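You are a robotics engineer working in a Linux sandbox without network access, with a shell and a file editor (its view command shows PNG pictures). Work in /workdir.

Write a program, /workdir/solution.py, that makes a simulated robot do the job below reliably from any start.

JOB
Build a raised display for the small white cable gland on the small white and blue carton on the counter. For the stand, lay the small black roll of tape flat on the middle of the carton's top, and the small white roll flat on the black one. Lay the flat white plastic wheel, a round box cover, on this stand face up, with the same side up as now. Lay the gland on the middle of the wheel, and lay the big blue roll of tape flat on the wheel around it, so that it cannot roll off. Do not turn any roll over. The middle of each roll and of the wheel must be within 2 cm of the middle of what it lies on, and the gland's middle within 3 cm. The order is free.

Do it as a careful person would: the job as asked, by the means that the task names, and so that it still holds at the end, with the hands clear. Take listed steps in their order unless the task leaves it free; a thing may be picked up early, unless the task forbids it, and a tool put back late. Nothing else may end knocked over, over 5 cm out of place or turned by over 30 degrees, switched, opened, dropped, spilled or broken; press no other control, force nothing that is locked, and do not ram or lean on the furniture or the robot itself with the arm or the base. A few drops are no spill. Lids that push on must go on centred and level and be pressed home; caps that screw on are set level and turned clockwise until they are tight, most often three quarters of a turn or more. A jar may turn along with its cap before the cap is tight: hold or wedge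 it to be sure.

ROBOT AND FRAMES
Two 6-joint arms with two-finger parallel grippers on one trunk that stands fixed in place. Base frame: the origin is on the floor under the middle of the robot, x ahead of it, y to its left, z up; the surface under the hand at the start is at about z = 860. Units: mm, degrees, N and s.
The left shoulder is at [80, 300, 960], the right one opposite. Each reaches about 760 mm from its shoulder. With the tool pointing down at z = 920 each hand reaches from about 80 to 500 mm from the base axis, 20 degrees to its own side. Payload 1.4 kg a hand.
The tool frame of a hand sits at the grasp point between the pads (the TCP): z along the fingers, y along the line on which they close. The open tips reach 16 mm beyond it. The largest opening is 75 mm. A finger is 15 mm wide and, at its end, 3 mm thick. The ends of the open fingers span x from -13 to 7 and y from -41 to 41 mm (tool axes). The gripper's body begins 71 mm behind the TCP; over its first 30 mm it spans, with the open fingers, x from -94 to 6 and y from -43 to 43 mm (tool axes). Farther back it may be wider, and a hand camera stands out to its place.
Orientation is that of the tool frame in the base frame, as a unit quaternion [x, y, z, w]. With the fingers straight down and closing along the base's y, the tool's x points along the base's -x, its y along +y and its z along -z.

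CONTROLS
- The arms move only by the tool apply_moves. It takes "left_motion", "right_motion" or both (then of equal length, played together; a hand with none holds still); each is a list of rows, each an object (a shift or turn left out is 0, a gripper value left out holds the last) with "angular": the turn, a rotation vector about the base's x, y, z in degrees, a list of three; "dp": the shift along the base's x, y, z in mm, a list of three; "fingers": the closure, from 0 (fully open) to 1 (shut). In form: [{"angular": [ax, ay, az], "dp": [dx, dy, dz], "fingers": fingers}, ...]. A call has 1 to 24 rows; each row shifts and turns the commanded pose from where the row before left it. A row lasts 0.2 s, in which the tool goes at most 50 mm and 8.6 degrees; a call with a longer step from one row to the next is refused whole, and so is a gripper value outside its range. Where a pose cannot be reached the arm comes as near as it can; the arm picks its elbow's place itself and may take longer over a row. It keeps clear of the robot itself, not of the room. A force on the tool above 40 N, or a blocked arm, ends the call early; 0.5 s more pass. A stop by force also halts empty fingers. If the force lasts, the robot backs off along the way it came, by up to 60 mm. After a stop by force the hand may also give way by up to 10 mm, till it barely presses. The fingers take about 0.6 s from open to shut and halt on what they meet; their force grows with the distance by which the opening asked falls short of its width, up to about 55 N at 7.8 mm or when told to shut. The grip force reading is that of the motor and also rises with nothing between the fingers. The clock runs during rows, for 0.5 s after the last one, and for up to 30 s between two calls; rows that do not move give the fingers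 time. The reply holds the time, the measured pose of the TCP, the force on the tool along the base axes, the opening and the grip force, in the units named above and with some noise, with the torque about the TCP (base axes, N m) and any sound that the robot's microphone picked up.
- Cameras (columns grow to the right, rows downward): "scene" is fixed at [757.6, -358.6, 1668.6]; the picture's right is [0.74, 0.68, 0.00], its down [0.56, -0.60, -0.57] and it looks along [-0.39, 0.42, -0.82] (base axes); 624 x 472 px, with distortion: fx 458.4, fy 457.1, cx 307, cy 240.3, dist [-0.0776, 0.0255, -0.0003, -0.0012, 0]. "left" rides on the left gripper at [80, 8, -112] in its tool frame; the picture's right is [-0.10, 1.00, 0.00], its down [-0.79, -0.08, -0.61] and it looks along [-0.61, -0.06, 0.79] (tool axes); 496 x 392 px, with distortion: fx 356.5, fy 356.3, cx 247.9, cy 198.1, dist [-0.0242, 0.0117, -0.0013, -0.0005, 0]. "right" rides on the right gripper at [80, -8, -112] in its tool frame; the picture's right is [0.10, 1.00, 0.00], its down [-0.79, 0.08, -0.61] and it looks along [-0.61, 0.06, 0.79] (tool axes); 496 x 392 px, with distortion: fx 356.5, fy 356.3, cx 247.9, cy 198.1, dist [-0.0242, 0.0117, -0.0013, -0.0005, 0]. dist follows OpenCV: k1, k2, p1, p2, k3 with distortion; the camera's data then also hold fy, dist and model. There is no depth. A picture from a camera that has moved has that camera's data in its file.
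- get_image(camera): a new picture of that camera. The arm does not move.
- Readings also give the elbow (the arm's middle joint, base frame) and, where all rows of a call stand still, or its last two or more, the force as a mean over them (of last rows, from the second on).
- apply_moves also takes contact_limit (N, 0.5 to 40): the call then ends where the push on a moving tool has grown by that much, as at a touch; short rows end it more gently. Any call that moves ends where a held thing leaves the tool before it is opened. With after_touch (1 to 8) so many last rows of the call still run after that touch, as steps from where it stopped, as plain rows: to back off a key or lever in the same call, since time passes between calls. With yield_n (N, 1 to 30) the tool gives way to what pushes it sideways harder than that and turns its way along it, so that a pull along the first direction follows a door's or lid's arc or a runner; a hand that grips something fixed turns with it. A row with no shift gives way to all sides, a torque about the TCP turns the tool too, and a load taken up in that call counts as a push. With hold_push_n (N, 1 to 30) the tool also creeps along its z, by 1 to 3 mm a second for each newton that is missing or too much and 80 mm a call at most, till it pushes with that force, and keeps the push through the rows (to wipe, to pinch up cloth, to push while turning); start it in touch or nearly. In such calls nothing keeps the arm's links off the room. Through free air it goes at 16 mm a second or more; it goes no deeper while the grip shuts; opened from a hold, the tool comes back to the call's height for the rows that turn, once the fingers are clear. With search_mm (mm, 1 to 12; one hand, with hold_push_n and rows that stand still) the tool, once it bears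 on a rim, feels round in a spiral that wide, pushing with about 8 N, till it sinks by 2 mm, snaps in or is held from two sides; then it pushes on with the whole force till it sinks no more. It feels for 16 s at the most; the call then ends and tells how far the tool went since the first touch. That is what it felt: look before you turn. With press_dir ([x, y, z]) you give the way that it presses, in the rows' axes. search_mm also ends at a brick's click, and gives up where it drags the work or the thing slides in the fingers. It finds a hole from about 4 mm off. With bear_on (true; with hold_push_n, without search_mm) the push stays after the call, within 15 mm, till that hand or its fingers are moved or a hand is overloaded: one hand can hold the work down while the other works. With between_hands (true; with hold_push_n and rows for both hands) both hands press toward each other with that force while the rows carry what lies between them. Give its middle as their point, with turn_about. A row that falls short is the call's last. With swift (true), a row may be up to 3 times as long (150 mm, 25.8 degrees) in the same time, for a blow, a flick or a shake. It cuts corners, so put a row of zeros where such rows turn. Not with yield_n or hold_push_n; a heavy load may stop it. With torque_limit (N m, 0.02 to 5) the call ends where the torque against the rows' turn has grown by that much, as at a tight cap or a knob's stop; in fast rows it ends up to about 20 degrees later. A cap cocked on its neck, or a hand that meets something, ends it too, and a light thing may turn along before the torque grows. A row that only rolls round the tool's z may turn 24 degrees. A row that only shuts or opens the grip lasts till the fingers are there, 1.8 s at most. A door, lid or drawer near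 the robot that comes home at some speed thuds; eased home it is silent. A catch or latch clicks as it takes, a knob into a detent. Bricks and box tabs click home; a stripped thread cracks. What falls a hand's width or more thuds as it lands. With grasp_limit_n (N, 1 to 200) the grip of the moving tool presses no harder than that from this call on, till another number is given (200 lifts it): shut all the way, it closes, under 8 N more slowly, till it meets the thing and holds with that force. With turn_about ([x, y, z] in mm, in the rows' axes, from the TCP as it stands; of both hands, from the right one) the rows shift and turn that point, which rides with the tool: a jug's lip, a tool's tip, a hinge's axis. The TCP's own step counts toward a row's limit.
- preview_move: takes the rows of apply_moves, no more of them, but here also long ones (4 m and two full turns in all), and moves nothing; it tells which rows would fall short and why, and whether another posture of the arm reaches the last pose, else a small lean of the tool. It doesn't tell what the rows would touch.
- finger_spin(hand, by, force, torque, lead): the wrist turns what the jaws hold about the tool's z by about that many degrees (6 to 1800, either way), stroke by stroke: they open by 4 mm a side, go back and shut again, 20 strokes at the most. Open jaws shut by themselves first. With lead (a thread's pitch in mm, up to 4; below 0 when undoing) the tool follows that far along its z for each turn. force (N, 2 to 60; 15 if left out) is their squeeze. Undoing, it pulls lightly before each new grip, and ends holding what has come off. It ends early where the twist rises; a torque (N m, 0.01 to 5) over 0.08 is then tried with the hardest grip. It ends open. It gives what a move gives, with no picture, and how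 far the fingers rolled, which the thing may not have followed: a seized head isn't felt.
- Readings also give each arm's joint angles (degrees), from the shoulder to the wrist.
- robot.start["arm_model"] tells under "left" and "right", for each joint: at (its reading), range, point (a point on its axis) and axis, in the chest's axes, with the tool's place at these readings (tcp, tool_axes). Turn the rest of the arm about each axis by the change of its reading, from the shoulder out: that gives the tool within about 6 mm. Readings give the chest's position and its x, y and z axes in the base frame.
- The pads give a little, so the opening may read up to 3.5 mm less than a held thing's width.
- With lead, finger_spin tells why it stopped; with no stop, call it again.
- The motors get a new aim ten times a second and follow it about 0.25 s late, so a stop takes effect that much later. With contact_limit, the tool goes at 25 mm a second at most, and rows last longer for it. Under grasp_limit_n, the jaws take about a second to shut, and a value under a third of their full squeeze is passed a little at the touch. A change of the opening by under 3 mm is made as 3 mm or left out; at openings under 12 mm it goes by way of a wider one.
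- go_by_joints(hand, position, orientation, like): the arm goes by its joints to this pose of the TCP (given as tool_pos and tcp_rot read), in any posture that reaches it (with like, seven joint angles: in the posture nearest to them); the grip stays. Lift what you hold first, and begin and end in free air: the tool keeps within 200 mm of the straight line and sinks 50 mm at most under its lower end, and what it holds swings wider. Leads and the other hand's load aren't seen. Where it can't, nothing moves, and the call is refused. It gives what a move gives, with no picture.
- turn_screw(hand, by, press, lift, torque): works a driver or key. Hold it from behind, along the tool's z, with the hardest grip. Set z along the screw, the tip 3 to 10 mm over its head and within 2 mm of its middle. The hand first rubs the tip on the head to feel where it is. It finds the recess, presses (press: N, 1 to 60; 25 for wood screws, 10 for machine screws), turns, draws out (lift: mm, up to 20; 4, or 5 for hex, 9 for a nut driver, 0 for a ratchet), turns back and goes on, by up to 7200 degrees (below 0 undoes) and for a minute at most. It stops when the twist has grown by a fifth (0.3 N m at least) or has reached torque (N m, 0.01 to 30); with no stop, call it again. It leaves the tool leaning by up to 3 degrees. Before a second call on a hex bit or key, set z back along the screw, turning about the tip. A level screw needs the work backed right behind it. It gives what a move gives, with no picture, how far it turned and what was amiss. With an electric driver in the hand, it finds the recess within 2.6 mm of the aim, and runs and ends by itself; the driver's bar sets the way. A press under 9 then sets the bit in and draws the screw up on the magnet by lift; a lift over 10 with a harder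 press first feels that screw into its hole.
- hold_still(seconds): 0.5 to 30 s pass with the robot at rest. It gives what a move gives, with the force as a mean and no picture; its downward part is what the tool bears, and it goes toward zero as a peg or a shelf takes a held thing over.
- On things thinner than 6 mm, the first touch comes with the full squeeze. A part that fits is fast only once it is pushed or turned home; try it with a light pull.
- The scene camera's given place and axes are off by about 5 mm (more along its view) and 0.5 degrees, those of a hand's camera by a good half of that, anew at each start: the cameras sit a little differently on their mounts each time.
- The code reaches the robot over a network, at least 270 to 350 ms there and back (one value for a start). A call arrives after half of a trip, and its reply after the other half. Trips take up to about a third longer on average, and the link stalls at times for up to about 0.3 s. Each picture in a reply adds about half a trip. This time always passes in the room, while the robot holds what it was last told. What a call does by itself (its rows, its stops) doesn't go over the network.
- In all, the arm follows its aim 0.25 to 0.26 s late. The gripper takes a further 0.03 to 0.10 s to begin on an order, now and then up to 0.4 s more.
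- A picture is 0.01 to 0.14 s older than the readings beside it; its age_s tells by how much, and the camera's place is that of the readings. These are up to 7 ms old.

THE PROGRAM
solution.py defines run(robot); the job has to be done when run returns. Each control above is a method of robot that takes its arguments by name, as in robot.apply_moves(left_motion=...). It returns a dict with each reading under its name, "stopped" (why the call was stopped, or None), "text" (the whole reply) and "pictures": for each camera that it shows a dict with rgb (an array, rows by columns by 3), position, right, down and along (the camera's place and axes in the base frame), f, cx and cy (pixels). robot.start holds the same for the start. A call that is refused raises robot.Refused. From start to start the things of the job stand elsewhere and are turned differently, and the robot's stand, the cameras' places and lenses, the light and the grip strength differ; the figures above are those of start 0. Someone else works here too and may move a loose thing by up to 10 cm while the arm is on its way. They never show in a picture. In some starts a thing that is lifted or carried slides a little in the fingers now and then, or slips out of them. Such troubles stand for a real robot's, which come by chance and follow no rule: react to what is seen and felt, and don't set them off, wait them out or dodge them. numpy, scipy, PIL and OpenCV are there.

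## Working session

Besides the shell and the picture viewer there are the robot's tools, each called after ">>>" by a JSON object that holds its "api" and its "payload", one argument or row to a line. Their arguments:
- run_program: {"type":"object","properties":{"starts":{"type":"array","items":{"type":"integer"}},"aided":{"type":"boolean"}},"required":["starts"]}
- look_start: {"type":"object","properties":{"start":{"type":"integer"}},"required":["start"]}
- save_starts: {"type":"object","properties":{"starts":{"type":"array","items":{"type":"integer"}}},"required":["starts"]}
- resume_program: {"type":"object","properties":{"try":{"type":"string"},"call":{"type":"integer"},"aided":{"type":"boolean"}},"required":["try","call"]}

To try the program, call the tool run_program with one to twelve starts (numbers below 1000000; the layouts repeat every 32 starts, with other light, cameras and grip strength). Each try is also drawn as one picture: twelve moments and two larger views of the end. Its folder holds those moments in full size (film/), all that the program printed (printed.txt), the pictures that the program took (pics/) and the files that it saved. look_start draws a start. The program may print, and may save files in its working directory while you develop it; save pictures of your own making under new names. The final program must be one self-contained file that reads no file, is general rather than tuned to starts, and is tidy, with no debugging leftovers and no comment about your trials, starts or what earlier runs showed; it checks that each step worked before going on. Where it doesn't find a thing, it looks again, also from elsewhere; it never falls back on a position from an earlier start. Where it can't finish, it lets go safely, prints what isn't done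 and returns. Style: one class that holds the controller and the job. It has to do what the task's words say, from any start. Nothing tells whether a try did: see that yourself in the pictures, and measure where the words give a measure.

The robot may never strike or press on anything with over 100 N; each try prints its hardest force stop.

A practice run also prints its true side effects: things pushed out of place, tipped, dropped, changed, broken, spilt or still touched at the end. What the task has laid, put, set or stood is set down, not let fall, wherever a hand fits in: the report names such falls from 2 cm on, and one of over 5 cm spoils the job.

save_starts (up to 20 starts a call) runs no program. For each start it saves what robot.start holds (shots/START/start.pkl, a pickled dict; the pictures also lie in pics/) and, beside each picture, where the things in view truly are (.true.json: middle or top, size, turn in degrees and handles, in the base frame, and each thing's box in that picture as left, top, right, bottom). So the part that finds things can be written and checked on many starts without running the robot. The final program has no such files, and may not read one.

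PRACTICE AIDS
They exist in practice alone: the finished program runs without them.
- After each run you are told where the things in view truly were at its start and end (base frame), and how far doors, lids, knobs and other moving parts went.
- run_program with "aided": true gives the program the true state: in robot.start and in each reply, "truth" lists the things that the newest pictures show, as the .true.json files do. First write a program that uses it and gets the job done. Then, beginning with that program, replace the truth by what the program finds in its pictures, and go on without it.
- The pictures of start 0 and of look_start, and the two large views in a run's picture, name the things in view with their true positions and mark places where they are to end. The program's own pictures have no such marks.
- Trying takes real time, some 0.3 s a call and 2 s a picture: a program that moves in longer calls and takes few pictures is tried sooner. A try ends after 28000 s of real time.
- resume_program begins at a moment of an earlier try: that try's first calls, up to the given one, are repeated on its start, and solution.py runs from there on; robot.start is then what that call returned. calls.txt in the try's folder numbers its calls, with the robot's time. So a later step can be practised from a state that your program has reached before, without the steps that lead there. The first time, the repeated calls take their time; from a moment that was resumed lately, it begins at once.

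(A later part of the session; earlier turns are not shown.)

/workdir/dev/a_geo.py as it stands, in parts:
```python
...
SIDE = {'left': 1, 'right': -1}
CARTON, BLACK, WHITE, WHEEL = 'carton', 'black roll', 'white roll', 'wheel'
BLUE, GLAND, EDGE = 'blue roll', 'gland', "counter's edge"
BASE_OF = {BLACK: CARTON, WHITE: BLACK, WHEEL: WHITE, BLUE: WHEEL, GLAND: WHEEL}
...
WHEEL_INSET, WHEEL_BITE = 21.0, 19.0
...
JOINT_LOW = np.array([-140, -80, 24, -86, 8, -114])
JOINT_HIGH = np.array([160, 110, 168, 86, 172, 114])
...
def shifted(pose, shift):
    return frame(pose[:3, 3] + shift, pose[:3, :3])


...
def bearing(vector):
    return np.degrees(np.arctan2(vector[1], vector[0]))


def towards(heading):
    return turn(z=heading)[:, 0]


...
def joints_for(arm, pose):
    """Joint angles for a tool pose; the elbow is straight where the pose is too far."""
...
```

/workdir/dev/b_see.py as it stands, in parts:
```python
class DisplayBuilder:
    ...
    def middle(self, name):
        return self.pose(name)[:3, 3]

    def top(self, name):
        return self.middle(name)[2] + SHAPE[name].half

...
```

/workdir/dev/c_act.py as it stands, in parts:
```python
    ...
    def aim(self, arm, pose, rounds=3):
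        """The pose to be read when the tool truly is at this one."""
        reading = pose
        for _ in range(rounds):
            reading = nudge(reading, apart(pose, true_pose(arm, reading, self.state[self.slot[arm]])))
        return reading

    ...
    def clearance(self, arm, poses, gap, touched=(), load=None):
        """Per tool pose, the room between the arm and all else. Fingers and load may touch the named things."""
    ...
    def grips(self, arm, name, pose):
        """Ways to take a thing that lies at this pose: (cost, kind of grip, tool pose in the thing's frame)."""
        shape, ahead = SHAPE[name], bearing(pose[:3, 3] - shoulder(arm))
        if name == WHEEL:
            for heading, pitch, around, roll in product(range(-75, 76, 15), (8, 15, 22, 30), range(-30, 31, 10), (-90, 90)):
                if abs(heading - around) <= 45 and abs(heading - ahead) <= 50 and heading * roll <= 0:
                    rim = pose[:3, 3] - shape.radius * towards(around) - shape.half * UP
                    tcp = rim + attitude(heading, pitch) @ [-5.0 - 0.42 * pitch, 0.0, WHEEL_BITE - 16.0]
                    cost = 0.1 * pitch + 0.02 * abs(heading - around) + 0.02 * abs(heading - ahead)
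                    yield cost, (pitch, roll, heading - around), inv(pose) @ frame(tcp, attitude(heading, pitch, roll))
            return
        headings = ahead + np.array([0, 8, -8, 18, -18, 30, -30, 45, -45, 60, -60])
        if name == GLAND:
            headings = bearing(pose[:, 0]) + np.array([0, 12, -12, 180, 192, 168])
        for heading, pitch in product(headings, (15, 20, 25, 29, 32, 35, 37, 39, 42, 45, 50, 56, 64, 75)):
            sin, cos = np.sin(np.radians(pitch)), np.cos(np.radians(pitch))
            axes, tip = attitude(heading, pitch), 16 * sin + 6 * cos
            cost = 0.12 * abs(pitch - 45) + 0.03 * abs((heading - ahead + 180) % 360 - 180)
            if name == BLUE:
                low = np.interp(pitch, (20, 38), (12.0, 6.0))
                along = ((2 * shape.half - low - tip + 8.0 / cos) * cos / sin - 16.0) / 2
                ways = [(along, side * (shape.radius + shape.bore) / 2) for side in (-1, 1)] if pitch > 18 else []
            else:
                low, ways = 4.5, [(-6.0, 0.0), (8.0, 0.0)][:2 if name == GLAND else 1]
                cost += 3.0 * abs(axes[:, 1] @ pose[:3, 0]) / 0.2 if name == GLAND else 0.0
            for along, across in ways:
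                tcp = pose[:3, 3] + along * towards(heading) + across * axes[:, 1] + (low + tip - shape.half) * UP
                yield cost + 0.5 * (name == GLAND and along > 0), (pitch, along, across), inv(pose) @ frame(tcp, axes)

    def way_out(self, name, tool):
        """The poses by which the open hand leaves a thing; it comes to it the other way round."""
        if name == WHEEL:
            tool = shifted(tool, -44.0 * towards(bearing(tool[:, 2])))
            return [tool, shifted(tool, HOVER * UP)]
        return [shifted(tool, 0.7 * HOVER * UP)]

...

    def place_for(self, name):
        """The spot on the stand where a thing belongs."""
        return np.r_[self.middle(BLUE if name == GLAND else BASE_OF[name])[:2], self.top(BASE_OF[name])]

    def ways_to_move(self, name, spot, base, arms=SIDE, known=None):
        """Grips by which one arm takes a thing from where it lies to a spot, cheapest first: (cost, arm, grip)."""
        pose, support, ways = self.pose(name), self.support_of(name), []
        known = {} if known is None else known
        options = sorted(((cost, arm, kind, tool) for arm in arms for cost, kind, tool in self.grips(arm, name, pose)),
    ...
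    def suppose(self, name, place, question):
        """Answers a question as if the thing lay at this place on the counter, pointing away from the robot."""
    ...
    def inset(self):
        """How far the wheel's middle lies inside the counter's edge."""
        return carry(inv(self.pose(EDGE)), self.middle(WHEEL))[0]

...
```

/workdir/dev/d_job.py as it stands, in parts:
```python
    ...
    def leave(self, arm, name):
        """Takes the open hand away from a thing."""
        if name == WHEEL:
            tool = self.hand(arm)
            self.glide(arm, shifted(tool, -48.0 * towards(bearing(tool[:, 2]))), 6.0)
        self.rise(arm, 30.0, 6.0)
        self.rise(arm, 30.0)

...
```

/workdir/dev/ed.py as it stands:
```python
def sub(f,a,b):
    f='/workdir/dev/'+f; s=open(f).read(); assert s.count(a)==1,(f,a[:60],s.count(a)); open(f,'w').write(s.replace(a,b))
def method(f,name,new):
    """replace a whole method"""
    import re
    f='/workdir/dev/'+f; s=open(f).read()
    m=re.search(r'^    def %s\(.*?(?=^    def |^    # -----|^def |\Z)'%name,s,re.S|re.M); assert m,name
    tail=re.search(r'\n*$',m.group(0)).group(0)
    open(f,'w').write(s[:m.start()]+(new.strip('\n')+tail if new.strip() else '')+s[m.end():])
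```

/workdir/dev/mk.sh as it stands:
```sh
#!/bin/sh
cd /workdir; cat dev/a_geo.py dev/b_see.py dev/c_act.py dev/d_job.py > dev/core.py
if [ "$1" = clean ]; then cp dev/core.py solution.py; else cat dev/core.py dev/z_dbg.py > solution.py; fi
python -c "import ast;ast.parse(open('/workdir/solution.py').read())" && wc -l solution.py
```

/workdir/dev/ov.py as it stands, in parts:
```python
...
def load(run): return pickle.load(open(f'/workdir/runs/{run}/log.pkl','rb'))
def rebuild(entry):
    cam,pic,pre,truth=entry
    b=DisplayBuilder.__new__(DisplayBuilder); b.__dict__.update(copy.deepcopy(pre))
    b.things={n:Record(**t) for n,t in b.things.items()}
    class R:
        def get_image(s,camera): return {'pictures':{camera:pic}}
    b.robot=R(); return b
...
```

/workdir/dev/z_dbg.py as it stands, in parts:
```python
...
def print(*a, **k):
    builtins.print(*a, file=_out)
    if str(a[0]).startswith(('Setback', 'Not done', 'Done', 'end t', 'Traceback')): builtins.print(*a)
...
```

```bash
cd /workdir; grep -n "preview\|pinch" runs/012_start2/detail.txt | cut -c1-200 | head -12; grep -c preview runs/012_start2/detail.txt; cut -c1-170 runs/012_start0/detail.txt | grep -v "^  #\|obst" | tail -75
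```

```text
57:   pinch (inf, None) inset 21
58:   pinch (inf, None) inset 21
59:   pinch (inf, None) inset 21
60:   pinch (inf, None) inset 21
61:   pinch (inf, None) inset 21
62:   pinch (inf, None) inset 21
63:   pinch (inf, None) inset 21
64:   pinch (inf, None) inset 21
65:   pinch (inf, None) inset 21
66:   pinch (inf, None) inset 21
67:   pinch (inf, None) inset 21
71:   pinch (inf, None) inset 21
0
     settle z897 [-0.3  0.9 -0.5] n0 [-0.3  0.9 -0.5 -0.1  0.   0. ] lead[-0.7 -1.8 -5.2]
     settle z880 [ 0.7 -1.2  0.1] n0 [ 0.7 -1.2  0.1  0.  -0.1 -0.1] lead[-1.4 -0.7 -5.2]
     gap 60.1 grip [ 2.   0.  10.2]
     settle z987 [-0.9  1.   1.4] n0 [-0.9  1.   1.4  0.1  0.2  0.2] lead[ 1.  -1.2 -1.3]
     load 60.1 [ 0.3 -0.1  0.5 -0.1  0.   0.1] sd [0.6 0.4 0.8 1.6 0.3 1.6]
     settle z969 [-0.3  0.8 -5.3] n6 [ 0.1 -0.7  3.4 -0.3 -0.5 -0. ] lead[-0.2 -1.3 10. ]
     load 60.1 [ 0.1 -0.1  0.2 -0.1  0.2  0.1] sd [0.6 0.4 0.8 1.7 0.3 1.7]
     settle z968 [-0.8 -0.   3. ] n4 [ 0.1  0.8  1.6  0.3 -0.2  0.3] lead[ 1.6 -0.5  0.3]
     touch n7 [ 2.8 -0.6  0.3 -0.1 -0.8  0.2] lead[-1.6  0.1 -4.2]
RELEASE c100 white roll at [636.3 102.8 948.4] h-18 p44
   pinch (np.float64(3.668582953362547), 'right') inset 21
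PULL c108 ('right', 0, 72) inset 80 edge [394.8   0.  860. ] -0.04472702627354005
     settle z913 [-2.1 -0.5  4.3] n1 [ 0.8 -0.8 -0.4  0.  -0.1  0.1] lead[ 0.8  1.2 -2.9]
     settle z887 [-0.8 -0.2 -4.5] n1 [-0.2 -0.1 -1.9  0.1  0.5 -0.1] lead[1.5 1.6 2.5]
       drag [ 541.3 -117.9  878.5] lead [-0.3  0.9 -1. ] inset 80
       drag [ 541.2 -117.9  878.4] lead [-0.2  0.9 -0.9] inset 80
       drag [ 519.9 -117.9  878.2] lead [-9.   1.  -0.8] inset 80
       drag [ 519.  -118.5  878.1] lead [-8.1  1.5 -0.7] inset 72
       drag [ 489.7 -117.7  878.6] lead [-8.8  0.8 -1.2] inset 72
       drag [ 489.5 -117.9  879. ] lead [-8.6  0.9 -1.6] inset 42
       drag [ 472.4 -118.   879. ] lead [-9.2  1.1 -1.6] inset 42
       drag [ 472.3 -118.   878.8] lead [-9.1  1.  -1.5] inset 25
       drag [ 468.4 -117.9  878.7] lead [-9.3  1.  -1.4] inset 25
   pinch (np.float64(3.734058355042385), 'right') inset 20
PICK c134 t243 wheel right at [ 414.6 -118.7  863.5] h0 p22
     settle z917 [ 0.8 -0.7  1.9] n0 [ 0.8 -0.7  1.9  0.5  0.3  0.1] lead[-0.8  0.6 -1.9]
     settle z872 [-0.   0.2 -0.7] n0 [-0.   0.2 -0.7 -0.3 -0.2 -0.3] lead[-0.8  0.3 -1.2]
     settle z872 [-1.8 -3.3 -0.9] n1 [-0.5 -0.7 -0.6 -0.2 -0.   0.2] lead[1.  3.5 0.2]
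     gap 6.1 grip [ 2.9  0.  54.4]
     settle z992 [-0.8 -0.6 -3.6] n1 [-0.7 -0.5 -1.  -0.4  0.2 -0.2] lead[1.1 0.9 3.7]
     load 6.1 [-0.8 -1.7 -1.6  0.6  0.1  0.2] sd [0.8 0.5 1.  0.2 2.8 0.3]
     settle z972 [-0.7 -0.2  1.1] n0 [-0.7 -0.2  1.1  0.   0.1  0. ] lead[1.7 1.1 2.6]
     load 6.1 [-1.3 -1.3 -0.6  0.7  0.1  0.2] sd [0.8 0.5 1.  0.2 3.5 0.3]
     settle z972 [0.9 0.1 0.8] n0 [ 0.9  0.1  0.8  0.3 -0.2  0.1] lead[0.8 1.  1.8]
     touch n8 [ 0.2  0.2  0.4  0.5 -0.8  0. ] lead[-0.9  0.7 -5.8]
RELEASE c159 wheel at [636.8 102.1 962.5] h35 p0
PICK c168 t312 blue roll right at [664.  -69.1 872.2] h21 p45
     settle z916 [ 0.4 -0.8  7.1] n3 [ 1.   0.1  1.9 -0.1 -0.2 -0.2] lead[-1.6  0.9 -6.4]
     settle z904 [-2.  -2.3 -8.8] n5 [-0.2  0.6 -0.9  0.1  0.  -0. ] lead[-1.   2.5  7.7]
     settle z881 [-0.8  0.2 -0.2] n0 [-0.8  0.2 -0.2 -0.2  0.3 -0.1] lead[-0.3  2.5  8. ]
     gap 19.1 grip [  3.8 -45.5   7.4]
     settle z910 [-3.5 -2.   0.1] n1 [-0.8 -0.4 -0.4 -0.   0.5 -0.1] lead[3.2 2.2 0.6]
     load 19.1 [ 0.1 -0.3 -2.6  0.3 -0.5 -0.3] sd [0.5 0.4 0.8 1.6 0.2 1.6]
     settle z890 [-0.1 -0.1  1.5] n4 [ 0.9  0.3 -1.   0.2  0.1  0. ] lead[3.2 2.8 5.2]
     load 19.1 [ 0.1 -0.1 -2.5  0.4 -0.5 -0.4] sd [0.5 0.4 0.8 1.7 0.2 1.8]
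     settle z890 [ 0.8  1.  -1. ] n0 [ 0.8  1.  -1.   0.1 -0.   0.2] lead[2.4 1.8 6.2]
     touch n8 [ 2.4  1.7  2.4  0.7 -0.9 -0.1] lead[ 0.8  1.1 -7.1]
RELEASE c203 blue roll at [473.2   1.7 874.4] h36 p45
PICK c211 t389 blue roll left at [473.4   2.8 872.6] h-36 p42
     settle z916 [ 2.1 -0.4  7.2] n1 [ 0.3 -0.3  1.  -0.   0.   0.1] lead[-2.   0.6 -6.3]
     settle z904 [-0.5 -0.4  0.2] n0 [-0.5 -0.4  0.2  0.2  0.   0.1] lead[-1.5  1.1 -6.4]
     settle z881 [ 0.2 -0.9 -0.4] n0 [ 0.2 -0.9 -0.4 -0.2 -0.  -0.2] lead[-1.6  2.1 -6. ]
     gap 18.7 grip [  6.3 -45.6   4.9]
     settle z1016 [-3.8  0.6 -2.3] n3 [ 0.7 -0.5 -4.4 -0.   0.4  0.2] lead[ 2.5  0.6 16.2]
     load 18.7 [-2.   0.4  2.  -0.6 -1.3  0.6] sd [0.6 0.4 0.9 1.7 0.3 1.5]
     settle z996 [ 1.6  1.9 -0.4] n1 [ 0.9  1.   0.5  0.  -0.1 -0.1] lead[ 0.6 -1.6 16.2]
     load 18.7 [-1.   0.4  2.5 -0.5 -1.5  0.6] sd [0.6 0.4 0.8 1.8 0.3 1.7]
     settle z997 [-1.4  0.3  0.5] n0 [-1.4  0.3  0.5 -0.3  0.1  0.1] lead[ 2.  -1.9 15.7]
     touch n7 [ 1.1 -1.   0.4 -0.1 -0.5  0.1] lead[ 1.7 -0.7  9.4]
RELEASE c237 blue roll at [637.8 100.6 977.9] h-1 p43
PICK c244 t449 gland left at [613.5 202.2 869.3] h1 p42
     settle z915 [-0.8 -0.8  2.3] n0 [-0.8 -0.8  2.3  0.1  0.2  0.2] lead[ 0.9  0.7 -2.2]
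     settle z896 [ 2.6 -2.4  5.4] n4 [ 0.5 -0.3  0.4  0.  -0.1  0.2] lead[-0.5  3.4 -1.9]
     settle z880 [1.3 0.3 5.3] n2 [ 0.4  0.4 -0.   0.   0.2 -0.1] lead[-2.5  2.6 -7.2]
     gap 15.5 grip [ 3.7  0.  11. ]
     settle z1027 [-1.6  1.4  5.4] n1 [1.2 0.9 0.4 0.  0.1 0.3] lead[-0.3 -2.2 -4.4]
     load 15.5 [ 3.7 -0.9 -1.5  0.4 -1.5  0.3] sd [0.7 0.4 1.  1.5 0.4 1.7]
     settle z1016 [-1.4 -0.6 -7. ] n6 [-0.5 -0.4  1.7  0.  -0.2 -0. ] lead[-1.7 -0.  10.9]
     load 15.5 [ 2.9 -0.2 -2.4  0.8  0.4  0.6] sd [0.7 0.4 1.1 1.7 0.4 1.8]
     settle z1015 [-2.4  0.3 -4.9] n4 [-0.6  0.5 -4.3  0.1  0.8  0.1] lead[-0.1  0.9 -5.8]
     settle z1001 [-0.5  0.1 -7.9] n3 [ 0.6 -0.1 -1.  -0.   0.   0.1] lead[-1.   1.5 13.3]
     touch n9 [ 0.4 -0.   0.8 -0.2 -0.3  0. ] lead[-0.3  1.4  4.1]
RELEASE c287 gland at [639.6 100.8 975.9] h-19 p38
Done. Off the middle: black roll 4 mm, white roll 4 mm, wheel 3 mm, blue roll 0 mm, gland 7 mm.
end t531 calls 294 cpu 38
```

View /workdir/runs/012_start0/film.png

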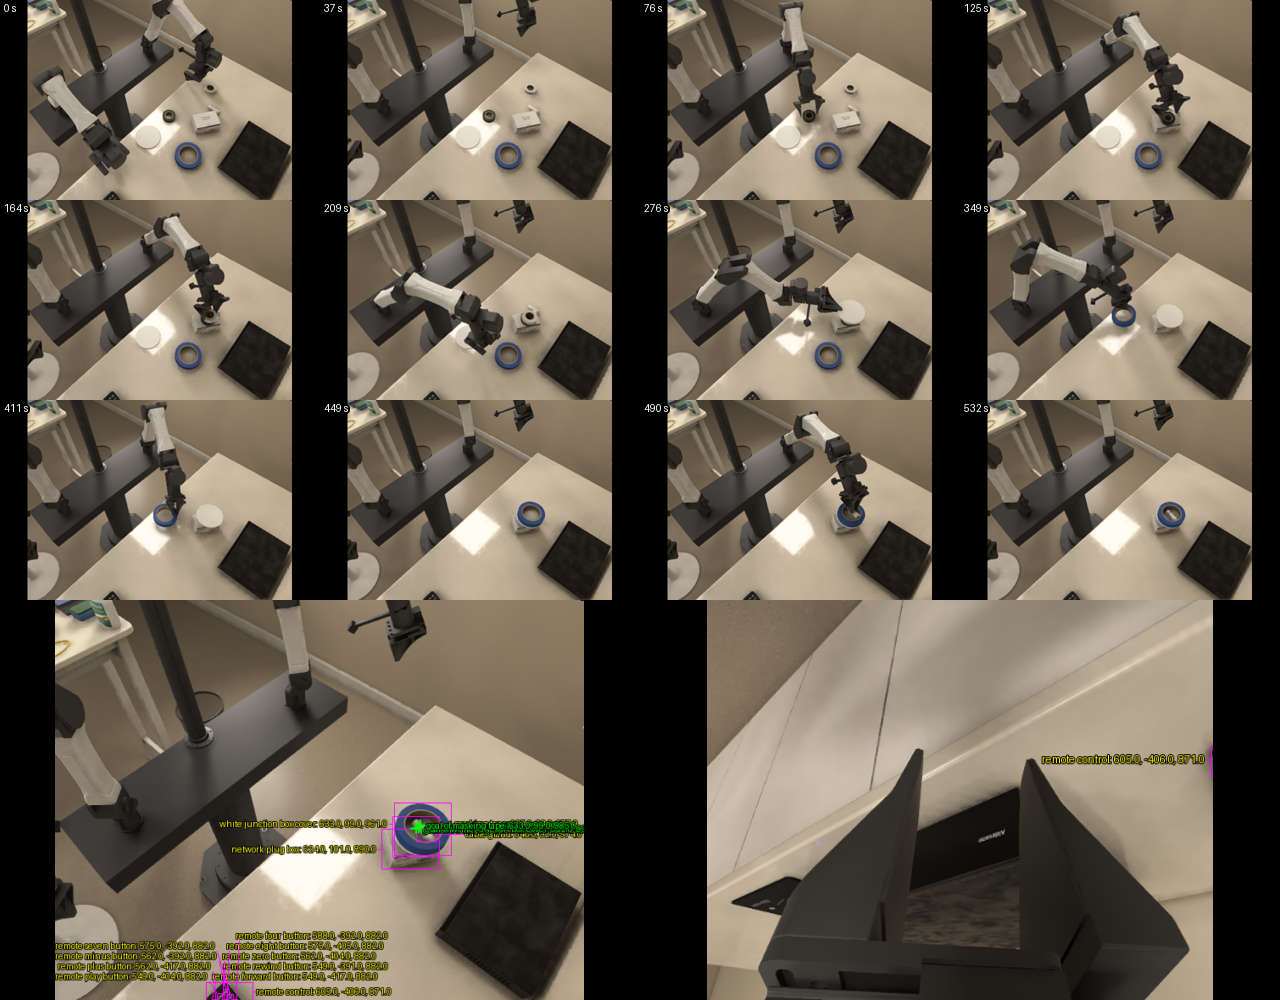

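```bash
cd /workdir; cat > dev/pinch.py <<'E'
import sys; sys.path.insert(0,'/workdir/dev')
from ov import *
L=load(sys.argv[1]);b=rebuild(L[-1]);w=b.middle(WHEEL);end=w-[b.inset()-21,0,0]
def q():
    pose=b.pose(WHEEL);rows=[]
    for arm in SIDE:
        for cost,kind,tool in b.grips(arm,WHEEL,pose):
            T=pose@tool;P=[T]+b.way_out(WHEEL,T)
            J=np.array([joints_for(arm,b.aim(arm,p,1)) for p in P]);R=np.minimum(J-JOINT_LOW,JOINT_HIGH-J)
            room=b.clearance(arm,P,56.,[WHEEL])
            rows.append((min(R.min(),room.min()-2.5),arm,kind,round(bearing(T[:,2])),R.min().round(1),np.unravel_index(R.argmin(),R.shape)[1],room,J[1]))
    rows.sort(key=lambda r:-r[0])
    for arm in SIDE:
        seen=set()
        for r in rows:
            if r[1]==arm and (r[2][0],r[3]) not in seen and len(seen)<7: seen.add((r[2][0],r[3]));print('%.1f'%r[0],*r[1:])
b.suppose(WHEEL,end,q)
E
python dev/pinch.py 012_start2; python dev/pinch.py 012_start3; grep -h preview runs/010_start2/printed.txt runs/011_start2/printed.txt | head -3
```

```text
-0.5 left (30, 90, -45) -75 15.4 5 [ 7.6  2.  35.3] [ 56.9  15.6 148.5 -44.8  73.6 -98.5]
-0.5 left (30, 90, -30) -60 21.2 2 [ 2.  2. 37.] [ 66.4  16.9 146.8 -45.3  94.7 -86.1]
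-0.5 left (30, 90, -15) -45 28.3 2 [ 2.  2. 37.] [ 74.   20.2 139.7 -38.  114.  -73.7]
-0.5 left (30, 90, 0) -30 40.0 2 [ 8.  2. 37.] [ 78.8  25.3 128.  -23.4 129.7 -59.3]
-0.5 left (30, 90, 15) -15 30.9 4 [16.8  2.  37. ] [ 80.9  32.7 111.3  -0.3 141.1 -40.5]
-7.1 left (22, 90, -45) -75 14.5 2 [ 0.  -4.6 23.8] [ 56.   22.6 153.5 -65.   71.7 -96.6]
-13.7 left (22, 90, -30) -60 16.2 2 [ -1.6 -11.2  23.8] [ 66.8  23.6 151.8 -65.   95.6 -86.8]
-0.2 right (30, -90, 30) 0 25.5 2 [18.   2.3 37. ] [ 75.3  11.4 142.5  -0.4 145.8 -26.4]
-0.5 right (30, -90, 45) 15 9.4 2 [16.8  2.  37. ] [ 73.6   2.5 158.6 -26.1 136.7 -49.5]
-3.6 right (22, -90, 30) 0 17.9 4 [15.1 -1.1 23.8] [ 78.2  15.9 145.4 -10.7 154.1 -27.7]
-7.0 right (30, -90, 40) 30 -7.0 2 [ 2.2  2.  37. ] [ 66.8  -9.9 175.  -42.4 120.4 -68.5]
-12.4 right (30, -90, 30) 60 -12.4 2 [ 2.  2. 37.] [  10.5  -27.6  180.4  -24.4   48.  -119.2]
-13.7 right (22, -90, 45) 15 4.8 2 [  0.  -11.2  23.8] [ 76.8  10.8 163.2 -46.3 143.9 -53.8]
-13.7 right (22, -90, 40) 30 -12.6 2 [ -1.1 -11.2  23.8] [ 70.1  11.3 180.6 -77.2 125.9 -71.5]
-0.5 left (30, 90, -45) -75 9.1 5 [ 2.   2.  34.8] [  48.7    9.8  156.1  -43.8   65.7 -104.8]
-0.5 left (30, 90, -30) -60 11.6 2 [ 2.  2. 37.] [ 60.   10.3 156.4 -47.3  88.2 -90.9]
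-0.5 left (30, 90, -15) -45 17.1 2 [ 2.  2. 37.] [ 69.6  13.  150.9 -41.8 109.3 -77.9]
-0.5 left (30, 90, 0) -30 27.5 2 [ 2.  2. 37.] [ 75.8  17.5 140.5 -28.6 126.4 -63.5]
-0.5 left (30, 90, 15) -15 33.1 4 [15.7  2.  37. ] [ 78.8  24.1 125.6  -7.3 138.9 -45.2]
-13.7 left (22, 90, -45) -75 6.8 2 [ -0.9 -11.2  23.8] [  47.3   18.9  161.2  -66.3   62.8 -102. ]
-13.7 left (22, 90, -30) -60 6.5 2 [ -9.3 -11.2  23.8] [ 60.1  19.6 161.5 -69.6  88.4 -90.8]
-0.5 right (30, -90, 30) 0 24.3 4 [17.8  2.  37. ] [ 76.9  20.4 128.4  10.1 147.7 -20.7]
-0.5 right (30, -90, 45) 15 22.3 2 [15.7  2.  37. ] [ 75.8  11.3 145.7 -16.8 139.6 -43.8]
-0.5 right (30, -90, 40) 30 4.6 2 [ 2.  2. 37.] [ 71.4   0.7 163.4 -36.2 125.6 -62. ]
-6.1 right (30, -90, 45) 45 -6.1 2 [ 2.  2. 37.] [ 59.4  -7.2 174.1 -45.9 103.2 -78.6]
-10.1 right (30, -90, 40) 60 -10.1 2 [ 2.  2. 37.] [ 35.5 -14.8 178.1 -40.8  69.8 -98.9]
-11.3 right (22, -90, 30) 0 16.1 4 [ 7.4 -8.8 23.8] [ 79.4  23.7 131.2   1.3 155.9 -21.9]
-12.3 right (30, -90, 45) 75 -12.3 5 [ 2.   2.  35.7] [  15.7  -10.5  169.4  -20.5   42.7 -126.2]
    preview: right hand would fall short: row 10 (row 10: the arm would meet the robot's body; short by 3.0 mm and 0.0 degrees; another posture of the arm reaches the last p
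    preview: right hand would fall short: row 10 (row 10: the arm would meet the robot's body; short by 3.0 mm and 0.0 degrees; another posture of the arm reaches the last p
    preview: right hand would fall short: row 10 (row 10: the arm would meet the robot's body; short by 3.0 mm and 0.0 degrees; another posture of the arm reaches the last p
```

```bash
cd /workdir/dev; python - <<'E'
from ed import *
sub('c_act.py',"tool = shifted(tool, -44.0 * towards(bearing(tool[:, 2])))","tool = shifted(tool, -(WHEEL_BITE + 13.0) * tool[:3, 2])")
sub('c_act.py',"(8, 15, 22, 30)","(8, 15, 22, 28, 34)")
sub('d_job.py',"shifted(tool, -48.0 * towards(bearing(tool[:, 2])))","shifted(tool, -(WHEEL_BITE + 25.0) * tool[:3, 2])")
method('c_act.py','place_for','''
    def place_for(self, name):
        """The spot on the stand where a thing belongs: its base's middle, drawn a little towards the carton's."""
        middle = self.middle(BLUE if name == GLAND else BASE_OF[name])
        if name != GLAND and CARTON in self.things:
            middle = middle + np.clip(0.6 * (self.middle(CARTON) - middle), -4.0, 4.0)
        return np.r_[middle[:2], self.top(BASE_OF[name])]
''')
E
cd ..; dev/mk.sh;  python dev/pinch.py 012_start2 | awk 'NR<=3||(NR>=8&&NR<=11)'; python dev/pinch.py 012_start3| awk 'NR<=3||(NR>=8&&NR<=11)'
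```

```text
1409 solution.py
19.0 left (34, 90, 5) -15 35.3 4 [21.5 26.3 58.6] [ 78.4  32.5 103.3   9.4 136.7 -40.6]
10.3 left (28, 90, 15) -15 30.4 4 [12.8 13.8 48.8] [ 79.3  31.9 110.7  -2.8 141.6 -44.3]
10.1 left (34, 90, 0) -30 46.6 4 [12.6 26.3 52.6] [ 75.7  23.4 121.1 -11.9 125.4 -59.2]
22.7 right (34, -90, 10) 0 23.0 2 [25.2 29.6 62.5] [ 70.1   2.8 144.    3.5 140.1 -31.8]
15.7 right (28, -90, 20) 0 22.1 2 [18.7 18.2 50.2] [ 73.1   7.7 144.8  -4.  146.6 -31.6]
14.7 right (34, -90, 45) 15 15.2 2 [17.2 26.3 55.1] [ 68.1  -2.4 152.8 -15.1 130.6 -52.1]
10.3 right (28, -90, 45) 15 10.4 2 [12.8 13.8 48.8] [ 70.9   1.2 157.6 -28.2 136.1 -54. ]
14.9 left (34, 90, -45) -15 37.0 4 [17.4 26.3 55.2] [ 77.1  31.8 103.8   9.2 135.  -44.2]
10.3 left (28, 90, 15) -15 32.8 4 [12.8 13.8 48.8] [ 77.   23.3 124.9  -9.7 139.2 -49.2]
6.0 left (34, 90, 0) -30 34.5 2 [ 8.5 26.3 52.3] [ 72.4  14.8 133.5 -16.2 122.  -63.7]
23.5 right (34, -90, 0) 0 29.6 4 [26.  26.7 61.5] [ 72.1  11.2 133.   11.7 142.4 -25.8]
14.7 right (34, -90, -15) 15 14.7 2 [17.4 26.3 55.3] [ 66.5  -3.6 153.3 -11.9 131.  -50.7]
13.6 right (28, -90, 30) 0 23.3 4 [16.4 16.1 49.5] [ 74.7  18.7 128.6   6.8 148.7 -25.7]
10.3 right (28, -90, 45) 15 23.1 2 [12.8 13.8 48.8] [ 73.6  10.3 144.9 -19.1 139.4 -48. ]
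```

>>> {"api": "run_program", "payload": {
  "starts": [2,3,26,19],
  "aided": true
}}

```text
start 2: the program ran to its end; ended at 479 s after 255 calls; force stops 0; side effects: none; picture: runs/013_start2/film.png
truly, at the start (base frame, mm): insulating tape middle [474.0, 46.0, 869.0], turned -146.0 degrees; network plug box middle [581.0, 24.0, 890.0], turned -85.0 degrees; insulating tape middle [455.0, 187.0, 869.0], turned 12.0 degrees; white junction box cover middle [420.0, -120.0, 863.0], turned -90.0 degrees; cable gland middle [568.0, 200.0, 870.0], turned -91.0 degrees; masking tape middle [581.0, -168.0, 872.0], turned -153.0 degrees; gland nut middle [538.0, 201.0, 868.0], turned -91.0 degrees; remote control middle [555.0, -406.0, 871.0], turned -92.0 degrees; remote all views button middle [580.0, -407.0, 882.0], slid to -0.0 (shut 0.0, open 2.0); remote power button middle [610.0, -397.0, 882.0], slid to -0.0 (shut 0.0, open 2.0); remote view button middle [610.0, -419.0, 882.0], slid to -0.0 (shut 0.0, open 2.0); left cupboard left door middle [372.0, 343.0, 448.0], turned to 0.0 degrees (shut 0.0, open 95.0)
truly, at the end (base frame, mm): network plug box middle [585.0, -37.0, 890.0], turned -85.0 degrees; white junction box cover middle [588.0, -35.0, 961.0], turned -82.0 degrees; cable gland middle [598.0, -41.0, 974.0], turned -121.0 degrees; masking tape middle [590.0, -35.0, 977.0], turned -141.0 degrees; remote forward button middle [499.0, -417.0, 882.0], slid to -0.0 (shut 0.0, open 1.0); remote play button middle [499.0, -404.0, 882.0], slid to -0.0 (shut 0.0, open 1.0); remote plus button middle [512.0, -417.0, 882.0], slid to -0.0 (shut 0.0, open 1.0); remote zero button middle [512.0, -404.0, 882.0], slid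 to -0.0 (shut 0.0, open 1.0); remote nine button middle [525.0, -418.0, 882.0], slid to -0.0 (shut 0.0, open 1.0); remote eight button middle [525.0, -405.0, 882.0], slid to -0.0 (shut 0.0, open 1.0); remote six button middle [538.0, -418.0, 882.0], slid to -0.0 (shut 0.0, open 1.0); remote five button middle [538.0, -405.0, 882.0], slid to -0.0 (shut 0.0, open 1.0); remote three button middle [551.0, -419.0, 882.0], slid to -0.0 (shut 0.0, open 1.0); remote control middle [555.0, -406.0, 871.0], turned -92.0 degrees; remote all views button middle [580.0, -407.0, 882.0], slid to -0.0 (shut 0.0, open 2.0); remote view button middle [610.0, -419.0, 882.0], slid to -0.0 (shut 0.0, open 2.0)
truly, parts that move: remote all views button slides from 0 (shut) to 2 (open) mm: -0 at the start, -0 to -0 on the way, -0 at the end; remote power button slides from 0 (shut) to 2 (open) mm: -0 at the start, -0 to -0 on the way, -0 at the end; remote view button slides from 0 (shut) to 2 (open) mm: -0 at the start, -0 to -0 on the way, -0 at the end; left cupboard left door turns from 0 (shut) to 95 (open) degrees: 0 at the start, 0 to 0 on the way, 0 at the end; remote forward button slides from 0 (shut) to 1 (open) mm: -0 at the start, -0 to -0 on the way, -0 at the end; remote play button slides from 0 (shut) to 1 (open) mm: -0 at the start, -0 to -0 on the way, -0 at the end; remote rewind button slides from 0 (shut) to 1 (open) mm: -0 at the start, -0 to -0 on the way, -0 at the end; remote zero button slides from 0 (shut) to 1 (open) mm: -0 at the start, -0 to -0 on the way, -0 at the end
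Done. Off the middle: black roll 3 mm, white roll 6 mm, wheel 3 mm, blue roll 2 mm, gland 4 mm.
end t478 calls 255 cpu 38

start 3: the program ran to its end; ended at 528 s after 272 calls; force stops 0; side effects: none; picture: runs/013_start3/film.png
truly, at the start (base frame, mm): insulating tape middle [529.0, 107.0, 869.0], turned 126.0 degrees; network plug box middle [626.0, -6.0, 890.0], turned -167.0 degrees; insulating tape middle [441.0, 287.0, 869.0], turned 130.0 degrees; white junction box cover middle [420.0, -70.0, 863.0], turned -90.0 degrees; cable gland middle [568.0, 250.0, 870.0], turned -91.0 degrees; masking tape middle [665.0, -239.0, 872.0], turned 171.0 degrees; remote forward button middle [499.0, -367.0, 882.0], slid to -0.0 (shut 0.0, open 1.0); remote zero button middle [512.0, -354.0, 882.0], slid to -0.0 (shut 0.0, open 1.0); remote plus button middle [512.0, -367.0, 882.0], slid to -0.0 (shut 0.0, open 1.0); remote eight button middle [525.0, -355.0, 882.0], slid to -0.0 (shut 0.0, open 1.0); gland nut middle [538.0, 251.0, 868.0], turned -91.0 degrees; remote five button middle [538.0, -355.0, 882.0], slid to -0.0 (shut 0.0, open 1.0); remote six button middle [538.0, -368.0, 882.0], slid to -0.0 (shut 0.0, open 1.0); remote two button middle [551.0, -356.0, 882.0], slid to -0.0 (shut 0.0, open 1.0); remote three button middle [551.0, -369.0, 882.0], slid to -0.0 (shut 0.0, open 1.0); remote control middle [555.0, -356.0, 871.0], turned -92.0 degrees
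truly, at the end (base frame, mm): network plug box middle [626.0, -6.0, 890.0], turned -167.0 degrees; white junction box cover middle [631.0, -4.0, 961.0], turned -77.0 degrees; cable gland middle [637.0, -5.0, 974.0], turned -119.0 degrees; masking tape middle [630.0, -3.0, 977.0], turned -155.0 degrees; remote forward button middle [499.0, -367.0, 882.0], slid to -0.0 (shut 0.0, open 1.0); remote plus button middle [512.0, -367.0, 882.0], slid to -0.0 (shut 0.0, open 1.0); remote zero button middle [512.0, -354.0, 882.0], slid to -0.0 (shut 0.0, open 1.0); remote eight button middle [525.0, -355.0, 882.0], slid to -0.0 (shut 0.0, open 1.0); remote six button middle [538.0, -368.0, 882.0], slid to -0.0 (shut 0.0, open 1.0); remote five button middle [538.0, -355.0, 882.0], slid to -0.0 (shut 0.0, open 1.0); remote three button middle [551.0, -369.0, 882.0], slid to -0.0 (shut 0.0, open 1.0); remote two button middle [551.0, -356.0, 882.0], slid to -0.0 (shut 0.0, open 1.0); remote control middle [555.0, -356.0, 871.0], turned -92.0 degrees; remote all views button middle [580.0, -357.0, 882.0], slid to -0.0 (shut 0.0, open 2.0); remote view button middle [610.0, -369.0, 882.0], slid to -0.0 (shut 0.0, open 2.0); remote power button middle [610.0, -347.0, 882.0], slid to -0.0 (shut 0.0, open 2.0)
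truly, parts that move: remote forward button slides from 0 (shut) to 1 (open) mm: -0 at the start, -0 to -0 on the way, -0 at the end; remote zero button slides from 0 (shut) to 1 (open) mm: -0 at the start, -0 to -0 on the way, -0 at the end; remote plus button slides from 0 (shut) to 1 (open) mm: -0 at the start, -0 to -0 on the way, -0 at the end; remote eight button slides from 0 (shut) to 1 (open) mm: -0 at the start, -0 to -0 on the way, -0 at the end; remote five button slides from 0 (shut) to 1 (open) mm: -0 at the start, -0 to -0 on the way, -0 at the end; remote six button slides from 0 (shut) to 1 (open) mm: -0 at the start, -0 to -0 on the way, -0 at the end; remote two button slides from 0 (shut) to 1 (open) mm: -0 at the start, -0 to -0 on the way, -0 at the end; remote three button slides from 0 (shut) to 1 (open) mm: -0 at the start, -0 to -0 on the way, -0 at the end
Setback: the black roll slipped out of the fingers.
Setback: the white roll slipped out of the fingers.
Done. Off the middle: black roll 3 mm, white roll 2 mm, wheel 3 mm, blue roll 1 mm, gland 4 mm.
end t528 calls 272 cpu 33

start 26: the program ran to its end; ended at 567 s after 307 calls; force stops 0; side effects: none; picture: runs/013_start26/film.png
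truly, at the start (base frame, mm): insulating tape middle [525.0, 59.0, 869.0], turned 165.0 degrees; network plug box middle [719.0, 44.0, 890.0], turned 96.0 degrees; insulating tape middle [623.0, 142.0, 869.0], turned 88.0 degrees; white junction box cover middle [520.0, -120.0, 863.0], turned -90.0 degrees; cable gland middle [668.0, 200.0, 870.0], turned -91.0 degrees; masking tape middle [687.0, -190.0, 872.0], turned -19.0 degrees; remote rewind button middle [599.0, -391.0, 882.0], slid to -0.0 (shut 0.0, open 1.0); remote play button middle [599.0, -404.0, 882.0], slid to -0.0 (shut 0.0, open 1.0); remote forward button middle [599.0, -417.0, 882.0], slid to -0.0 (shut 0.0, open 1.0); remote minus button middle [612.0, -392.0, 882.0], slid to -0.0 (shut 0.0, open 1.0); remote zero button middle [612.0, -404.0, 882.0], slid to -0.0 (shut 0.0, open 1.0); remote plus button middle [612.0, -417.0, 882.0], slid to -0.0 (shut 0.0, open 1.0); remote seven button middle [625.0, -392.0, 882.0], slid to -0.0 (shut 0.0, open 1.0); remote eight button middle [625.0, -405.0, 882.0], slid to -0.0 (shut 0.0, open 1.0); remote nine button middle [625.0, -418.0, 882.0], slid to -0.0 (shut 0.0, open 1.0); remote four button middle [638.0, -392.0, 882.0], slid to -0.0 (shut 0.0, open 1.0)
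truly, at the end (base frame, mm): insulating tape middle [723.0, 45.0, 929.0], turned 175.0 degrees; network plug box middle [719.0, 44.0, 890.0], turned 96.0 degrees; white junction box cover middle [715.0, 42.0, 961.0], turned -62.0 degrees; cable gland middle [731.0, 38.0, 974.0], turned -111.0 degrees; masking tape middle [721.0, 44.0, 977.0], turned -1.0 degrees; remote forward button middle [599.0, -417.0, 882.0], slid to -0.0 (shut 0.0, open 1.0); remote play button middle [599.0, -404.0, 882.0], slid to -0.0 (shut 0.0, open 1.0); remote rewind button middle [599.0, -391.0, 882.0], slid to -0.0 (shut 0.0, open 1.0); remote plus button middle [612.0, -417.0, 882.0], slid to -0.0 (shut 0.0, open 1.0); remote zero button middle [612.0, -404.0, 882.0], slid to -0.0 (shut 0.0, open 1.0); remote minus button middle [612.0, -392.0, 882.0], slid to -0.0 (shut 0.0, open 1.0); remote nine button middle [625.0, -418.0, 882.0], slid to -0.0 (shut 0.0, open 1.0); remote eight button middle [625.0, -405.0, 882.0], slid to -0.0 (shut 0.0, open 1.0); remote seven button middle [625.0, -392.0, 882.0], slid to -0.0 (shut 0.0, open 1.0); remote six button middle [638.0, -418.0, 882.0], slid to -0.0 (shut 0.0, open 1.0); remote five button middle [638.0, -405.0, 882.0], slid to -0.0 (shut 0.0, open 1.0)
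truly, parts that move: remote rewind button slides from 0 (shut) to 1 (open) mm: -0 at the start, -0 to -0 on the way, -0 at the end; remote play button slides from 0 (shut) to 1 (open) mm: -0 at the start, -0 to -0 on the way, -0 at the end; remote forward button slides from 0 (shut) to 1 (open) mm: -0 at the start, -0 to -0 on the way, -0 at the end; remote minus button slides from 0 (shut) to 1 (open) mm: -0 at the start, -0 to -0 on the way, -0 at the end; remote zero button slides from 0 (shut) to 1 (open) mm: -0 at the start, -0 to -0 on the way, -0 at the end; remote plus button slides from 0 (shut) to 1 (open) mm: -0 at the start, -0 to -0 on the way, -0 at the end; remote seven button slides from 0 (shut) to 1 (open) mm: -0 at the start, -0 to -0 on the way, -0 at the end; remote eight button slides from 0 (shut) to 1 (open) mm: -0 at the start, -0 to -0 on the way, -0 at the end
Done. Off the middle: black roll 5 mm, white roll 10 mm, wheel 4 mm, blue roll 6 mm, gland 9 mm.
end t566 calls 307 cpu 53

start 19: the program ran to its end; ended at 624 s after 336 calls; force stops 0; side effects: none; picture: runs/013_start19/film.png
truly, at the start (base frame, mm): insulating tape middle [563.0, 18.0, 869.0], turned -67.0 degrees; network plug box middle [686.0, -88.0, 890.0], turned 4.0 degrees; insulating tape middle [541.0, 212.0, 869.0], turned 22.0 degrees; white junction box cover middle [470.0, -170.0, 863.0], turned -90.0 degrees; cable gland middle [618.0, 150.0, 870.0], turned -91.0 degrees; masking tape middle [692.0, -202.0, 872.0], turned -89.0 degrees; gland nut middle [588.0, 151.0, 868.0], turned -91.0 degrees; remote control middle [605.0, -456.0, 871.0], turned -92.0 degrees; remote all views button middle [630.0, -457.0, 882.0], slid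 to -0.0 (shut 0.0, open 2.0); remote power button middle [660.0, -447.0, 882.0], slid to -0.0 (shut 0.0, open 2.0); left cupboard left door middle [422.0, 292.0, 448.0], turned to 0.0 degrees (shut 0.0, open 95.0)
truly, at the end (base frame, mm): insulating tape middle [687.0, -88.0, 929.0], turned -82.0 degrees; network plug box middle [686.0, -88.0, 890.0], turned 4.0 degrees; insulating tape middle [689.0, -88.0, 948.0], turned -27.0 degrees; white junction box cover middle [686.0, -90.0, 961.0], turned -61.0 degrees; cable gland middle [696.0, -86.0, 974.0], turned -72.0 degrees; masking tape middle [687.0, -89.0, 977.0], turned -98.0 degrees; remote forward button middle [549.0, -467.0, 882.0], slid to -0.0 (shut 0.0, open 1.0); remote play button middle [549.0, -454.0, 882.0], slid to -0.0 (shut 0.0, open 1.0); remote rewind button middle [549.0, -441.0, 882.0], slid to -0.0 (shut 0.0, open 1.0); remote plus button middle [562.0, -467.0, 882.0], slid to -0.0 (shut 0.0, open 1.0); remote zero button middle [562.0, -454.0, 882.0], slid to -0.0 (shut 0.0, open 1.0); remote minus button middle [562.0, -442.0, 882.0], slid to -0.0 (shut 0.0, open 1.0); remote nine button middle [575.0, -468.0, 882.0], slid to -0.0 (shut 0.0, open 1.0); remote eight button middle [575.0, -455.0, 882.0], slid to -0.0 (shut 0.0, open 1.0); remote seven button middle [575.0, -442.0, 882.0], slid to -0.0 (shut 0.0, open 1.0); remote six button middle [588.0, -468.0, 882.0], slid to -0.0 (shut 0.0, open 1.0)
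truly, parts that move: remote all views button slides from 0 (shut) to 2 (open) mm: -0 at the start, -0 to -0 on the way, -0 at the end; remote power button slides from 0 (shut) to 2 (open) mm: -0 at the start, -0 to -0 on the way, -0 at the end; left cupboard left door turns from 0 (shut) to 95 (open) degrees: 0 at the start, 0 to 0 on the way, 0 at the end; first dome camera eyeball turns from 0 (shut) to 75 (open) degrees: 40 at the start, 40 to 40 on the way, 40 at the end; remote four button slides from 0 (shut) to 1 (open) mm: -0 at the start, -0 to -0 on the way, -0 at the end; remote two button slides from 0 (shut) to 1 (open) mm: -0 at the start, -0 to -0 on the way, -0 at the end; remote one button slides from 0 (shut) to 1 (open) mm: -0 at the start, -0 to -0 on the way, -0 at the end; remote view button slides from 0 (shut) to 2 (open) mm: -0 at the start, -0 to -0 on the way, -0 at the end
Done. Off the middle: black roll 1 mm, white roll 2 mm, wheel 3 mm, blue roll 1 mm, gland 3 mm.
end t624 calls 336 cpu 58
```

```bash
cd /workdir; grep -n "PICK\|RELEASE\|Setback\|!!\|gap \|load\|touch" runs/013_start3/detail.txt | cut -c1-220 | head -30; python - <<'E'
import sys; sys.path.insert(0,'/workdir/dev')
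from ov import *
L=load('013_start2');last=None
for i,e in enumerate(L):
    c=[t['centre'] for t in e[3] if 'plug box' in t['name']]
    if c and c!=last: print(i,e[0],c);last=c
E
sed -n 1,24p runs/013_start2/detail.txt | cut -c1-170
```

```text
11:PICK c25 t65 black roll right at [516.1 105.1 869.5] h42 p42
16:    !! 42 ['stopped in row 9 (right hand): the held thing left the tool; the commanded pose is now the measured one']
17:Setback: the black roll slipped out of the fingers.
20:PICK c46 t109 black roll right at [516.7  98.8 869.5] h41 p42
25:     gap 60.7 grip [ 2.4  0.  10.5]
29:     load 60.7 [ 0.7  0.1  0.3 -0.1 -0.1  0.1] sd [0.6 0.4 0.9 1.7 0.3 1.5]
33:     load 60.7 [ 0.8  0.   0.6 -0.  -0.2  0. ] sd [0.6 0.4 1.  1.8 0.3 1.7]
35:     touch n2 [ 0.8  0.9  0.4  0.   0.3 -0.2] lead[0.4 0.8 3. ]
36:RELEASE c79 black roll at [615.6  -7.2 929.2] h28 p43
40:PICK c86 t181 white roll left at [426.4 283.4 869.6] h-3 p39
45:     gap 59.5 grip [ 2.3  0.  10.6]
46:    !! 94 ['stopped in row 5 (left hand): the held thing left the tool; the commanded pose is now the measured one']
47:Setback: the white roll slipped out of the fingers.
50:PICK c97 t206 white roll left at [487.4 227.4 869.5] h-10 p39
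55:     gap 60.2 grip [ 3.   0.  10.8]
59:     load 60.2 [ 0.  -0.3  0.  -0.   0.6  0. ] sd [0.6 0.5 0.9 1.7 0.3 1.4]
63:     load 59.5 [ 0.8 -0.6 -0.9  0.2 -0.8 -0.2] sd [0.6 0.4 0.9 1.9 0.3 1.6]
65:     touch n2 [0.1 0.  0.5 0.4 0.5 0.1] lead[ 1.5 -0.7  3.7]
66:RELEASE c118 white roll at [615.5  -8.1 948.6] h-29 p41
89:PICK c150 t305 wheel right at [350.1 -75.1 863.5] h15 p34
95:     gap 6.5 grip [ 7.3  0.  53.7]
99:     load 6.5 [ 1.6 -0.5  1.5 -1.2 -0.   0. ] sd [0.9 0.5 1.2 0.2 2.8 0.3]
103:     load 6.5 [ 1.5 -0.6  1.4 -1.5 -0.   0. ] sd [0.9 0.5 1.1 0.2 3.5 0.3]
105:     touch n6 [ 0.1 -0.5  0.4  0.3 -0.4 -0.1] lead[-2.5  2.6 -2.9]
106:RELEASE c174 wheel at [615.1  -9.  962.3] h28 p-0
110:PICK c182 t372 blue roll right at [ 655.5 -242.3  872.5] h6 p37
115:     gap 19.7 grip [  7.1 -45.1   2.4]
119:     load 19.7 [-1.9  0.3  2.5  0.  -0.2 -0. ] sd [0.6 0.4 0.9 1.8 0.4 1.4]
123:     load 19.6 [-2.1  0.2  2.6  0.1 -0.7 -0.1] sd [0.6 0.4 0.9 2.  0.4 1.5]
125:     touch n4 [ 2.6  2.1  0.5  0.2 -0.3  0.1] lead[-1.9  2.9  8.1]
0 scene [[581.0, 24.0, 890.0]]
9 left [[585.0, -37.0, 890.0]]
  #0 c5 s ed+.98/1.0 bu+.86/1.0(-2,-3,1) bk+.90/1.0(-4,-2,1) ca+.75/1.0(-3,-3,-0) wt+.74/1.0(-4,-1,1) wh+.80/1.0(-4,-0,1) gl+.76/1.0(-5,-1,-1) 3.8s
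   obst [([730, 76], [124, 8, 25]), ([852, 40], [112, 46, 46]), ([556, -394], [36, 76, 36])]
  #1 c7 l bu+.82/.7(-3,-3,0) bk+.83/1.0(-4,-2,0) ca+.65/.5(-3,-2,0) wt+.81/1.0(-4,-1,1) gl+.76/1.0(-5,-1,-0) 0.9s
  #2 c9 l bu+.70/.7(-3,-3,0) bk+.82/1.0(-3,-2,0) ca+.81/.8(-3,-2,-0) wh+.72/.8(-5,-2,1) gl+.73/.4(-5,-0,-0) 0.8s
  #3 c11 l bu+.83/1.0(-3,-3,0) ca+.79/1.0(-3,-2,-0) wh+.74/.3(-4,-3,1) 0.4s
  #4 c13 l ed+.97/.4 bu+.78/.6(-3,-3,0) wh+.84/.8(-4,-3,0) 0.3s
  #5 c17 r bu+.83/1.0(-3,-3,1) ca+.81/.6(-3,-2,-0) 0.5s
  #6 c19 r bk+.83/1.0(-4,-1,0) ca+.77/.8(-3,-1,-0) wt+.64/.8(-4,0,1) gl+.55/1.0(-4,-7,-1) 0.6s
  #7 c21 r bk+.87/.5(-4,-1,1) ca+.80/1.0(-3,-1,-0) wt+.69/.4(-4,0,1) gl+.51/1.0(-5,-7,-1) 0.6s
  #8 c23 r ed+.97/.7 bu+.91/.2(-4,-2,1) bk+.79/.6(-4,-0,1) ca+.70/.7(-3,-1,-0) wt+.62/1.0(-4,0,1) wh+.80/.8(-5,-1,0) 0.7s
PICK c25 t65 black roll left at [470.   45.5 869.5] h-32 p45
     settle z915 [ 2.5 -0.4  6.2] n1 [-0.1  1.   0.8  0.1 -0.   0.3] lead[-1.9 -0.8 -5.5]
  #9 c29 l bu-.40/.7 bk+.82/1.0(-4,-1,1) ca-.46/.7 wh+.73/.3(-5,-1,0) 1.8s
     settle z897 [ 0.3 -0.2  0.4] n0 [ 0.3 -0.2  0.4  0.  -0.1 -0.1] lead[-2.2 -0.6 -5.9]
     settle z880 [ 0.2 -0.2  1.2] n1 [-0.2  0.2 -0.5 -0.   0.1 -0.2] lead[-2.2 -0.8 -6.3]
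     gap 60.9 grip [ 2.8  0.  11.5]
     settle z969 [-1.3  0.1  1.5] n0 [-1.3  0.1  1.5 -0.  -0.  -0.1] lead[ 1.2 -0.2 -1.4]
  #10 c36 s ed+.77/.8 bu+.71/.6(-3,-1,0) bk+.75/.3(-3,-0,2) ca+.60/.9(187,163,-0) wt+.74/1.0(-4,0,1) gl+.65/1.0(-3,0,-1) 1.4s
  #11 c37 l bk+.70/1.0(-2,-1,0) ca+.71/.8(-2,-1,0) 1.5s
     load 60.9 [-0.3  0.  -0.   0.  -0.1 -0. ] sd [0.6 0.4 0.8 1.6 0.3 1.6]
     settle z969 [-0.3  1.7 -2.8] n3 [-0.4  0.2  0.2  0.2  0.1 -0.2] lead[ 0.2 -2.3 -3.9]
  #12 c42 s ed+.93/.8 bu+.86/.3(-3,-2,0) bk+.79/.3(-3,-3,-1) ca+.67/.8(-2,-1,0) wt+.73/1.0(-4,-0,1) wh+.80/.5(-4,-2,0) gl+.64/1.0(-3,0,-1) 0.6s
  #13 c43 l bu+.79/.5(-3,-1,1) bk+.72/1.0(-3,-2,-0) ca+.77/.6(-3,-2,-0) 0.6s
     load 60.9 [-0.1 -0.1  0.1 -0.1  0.   0.1] sd [0.6 0.4 0.8 1.7 0.3 1.7]
```

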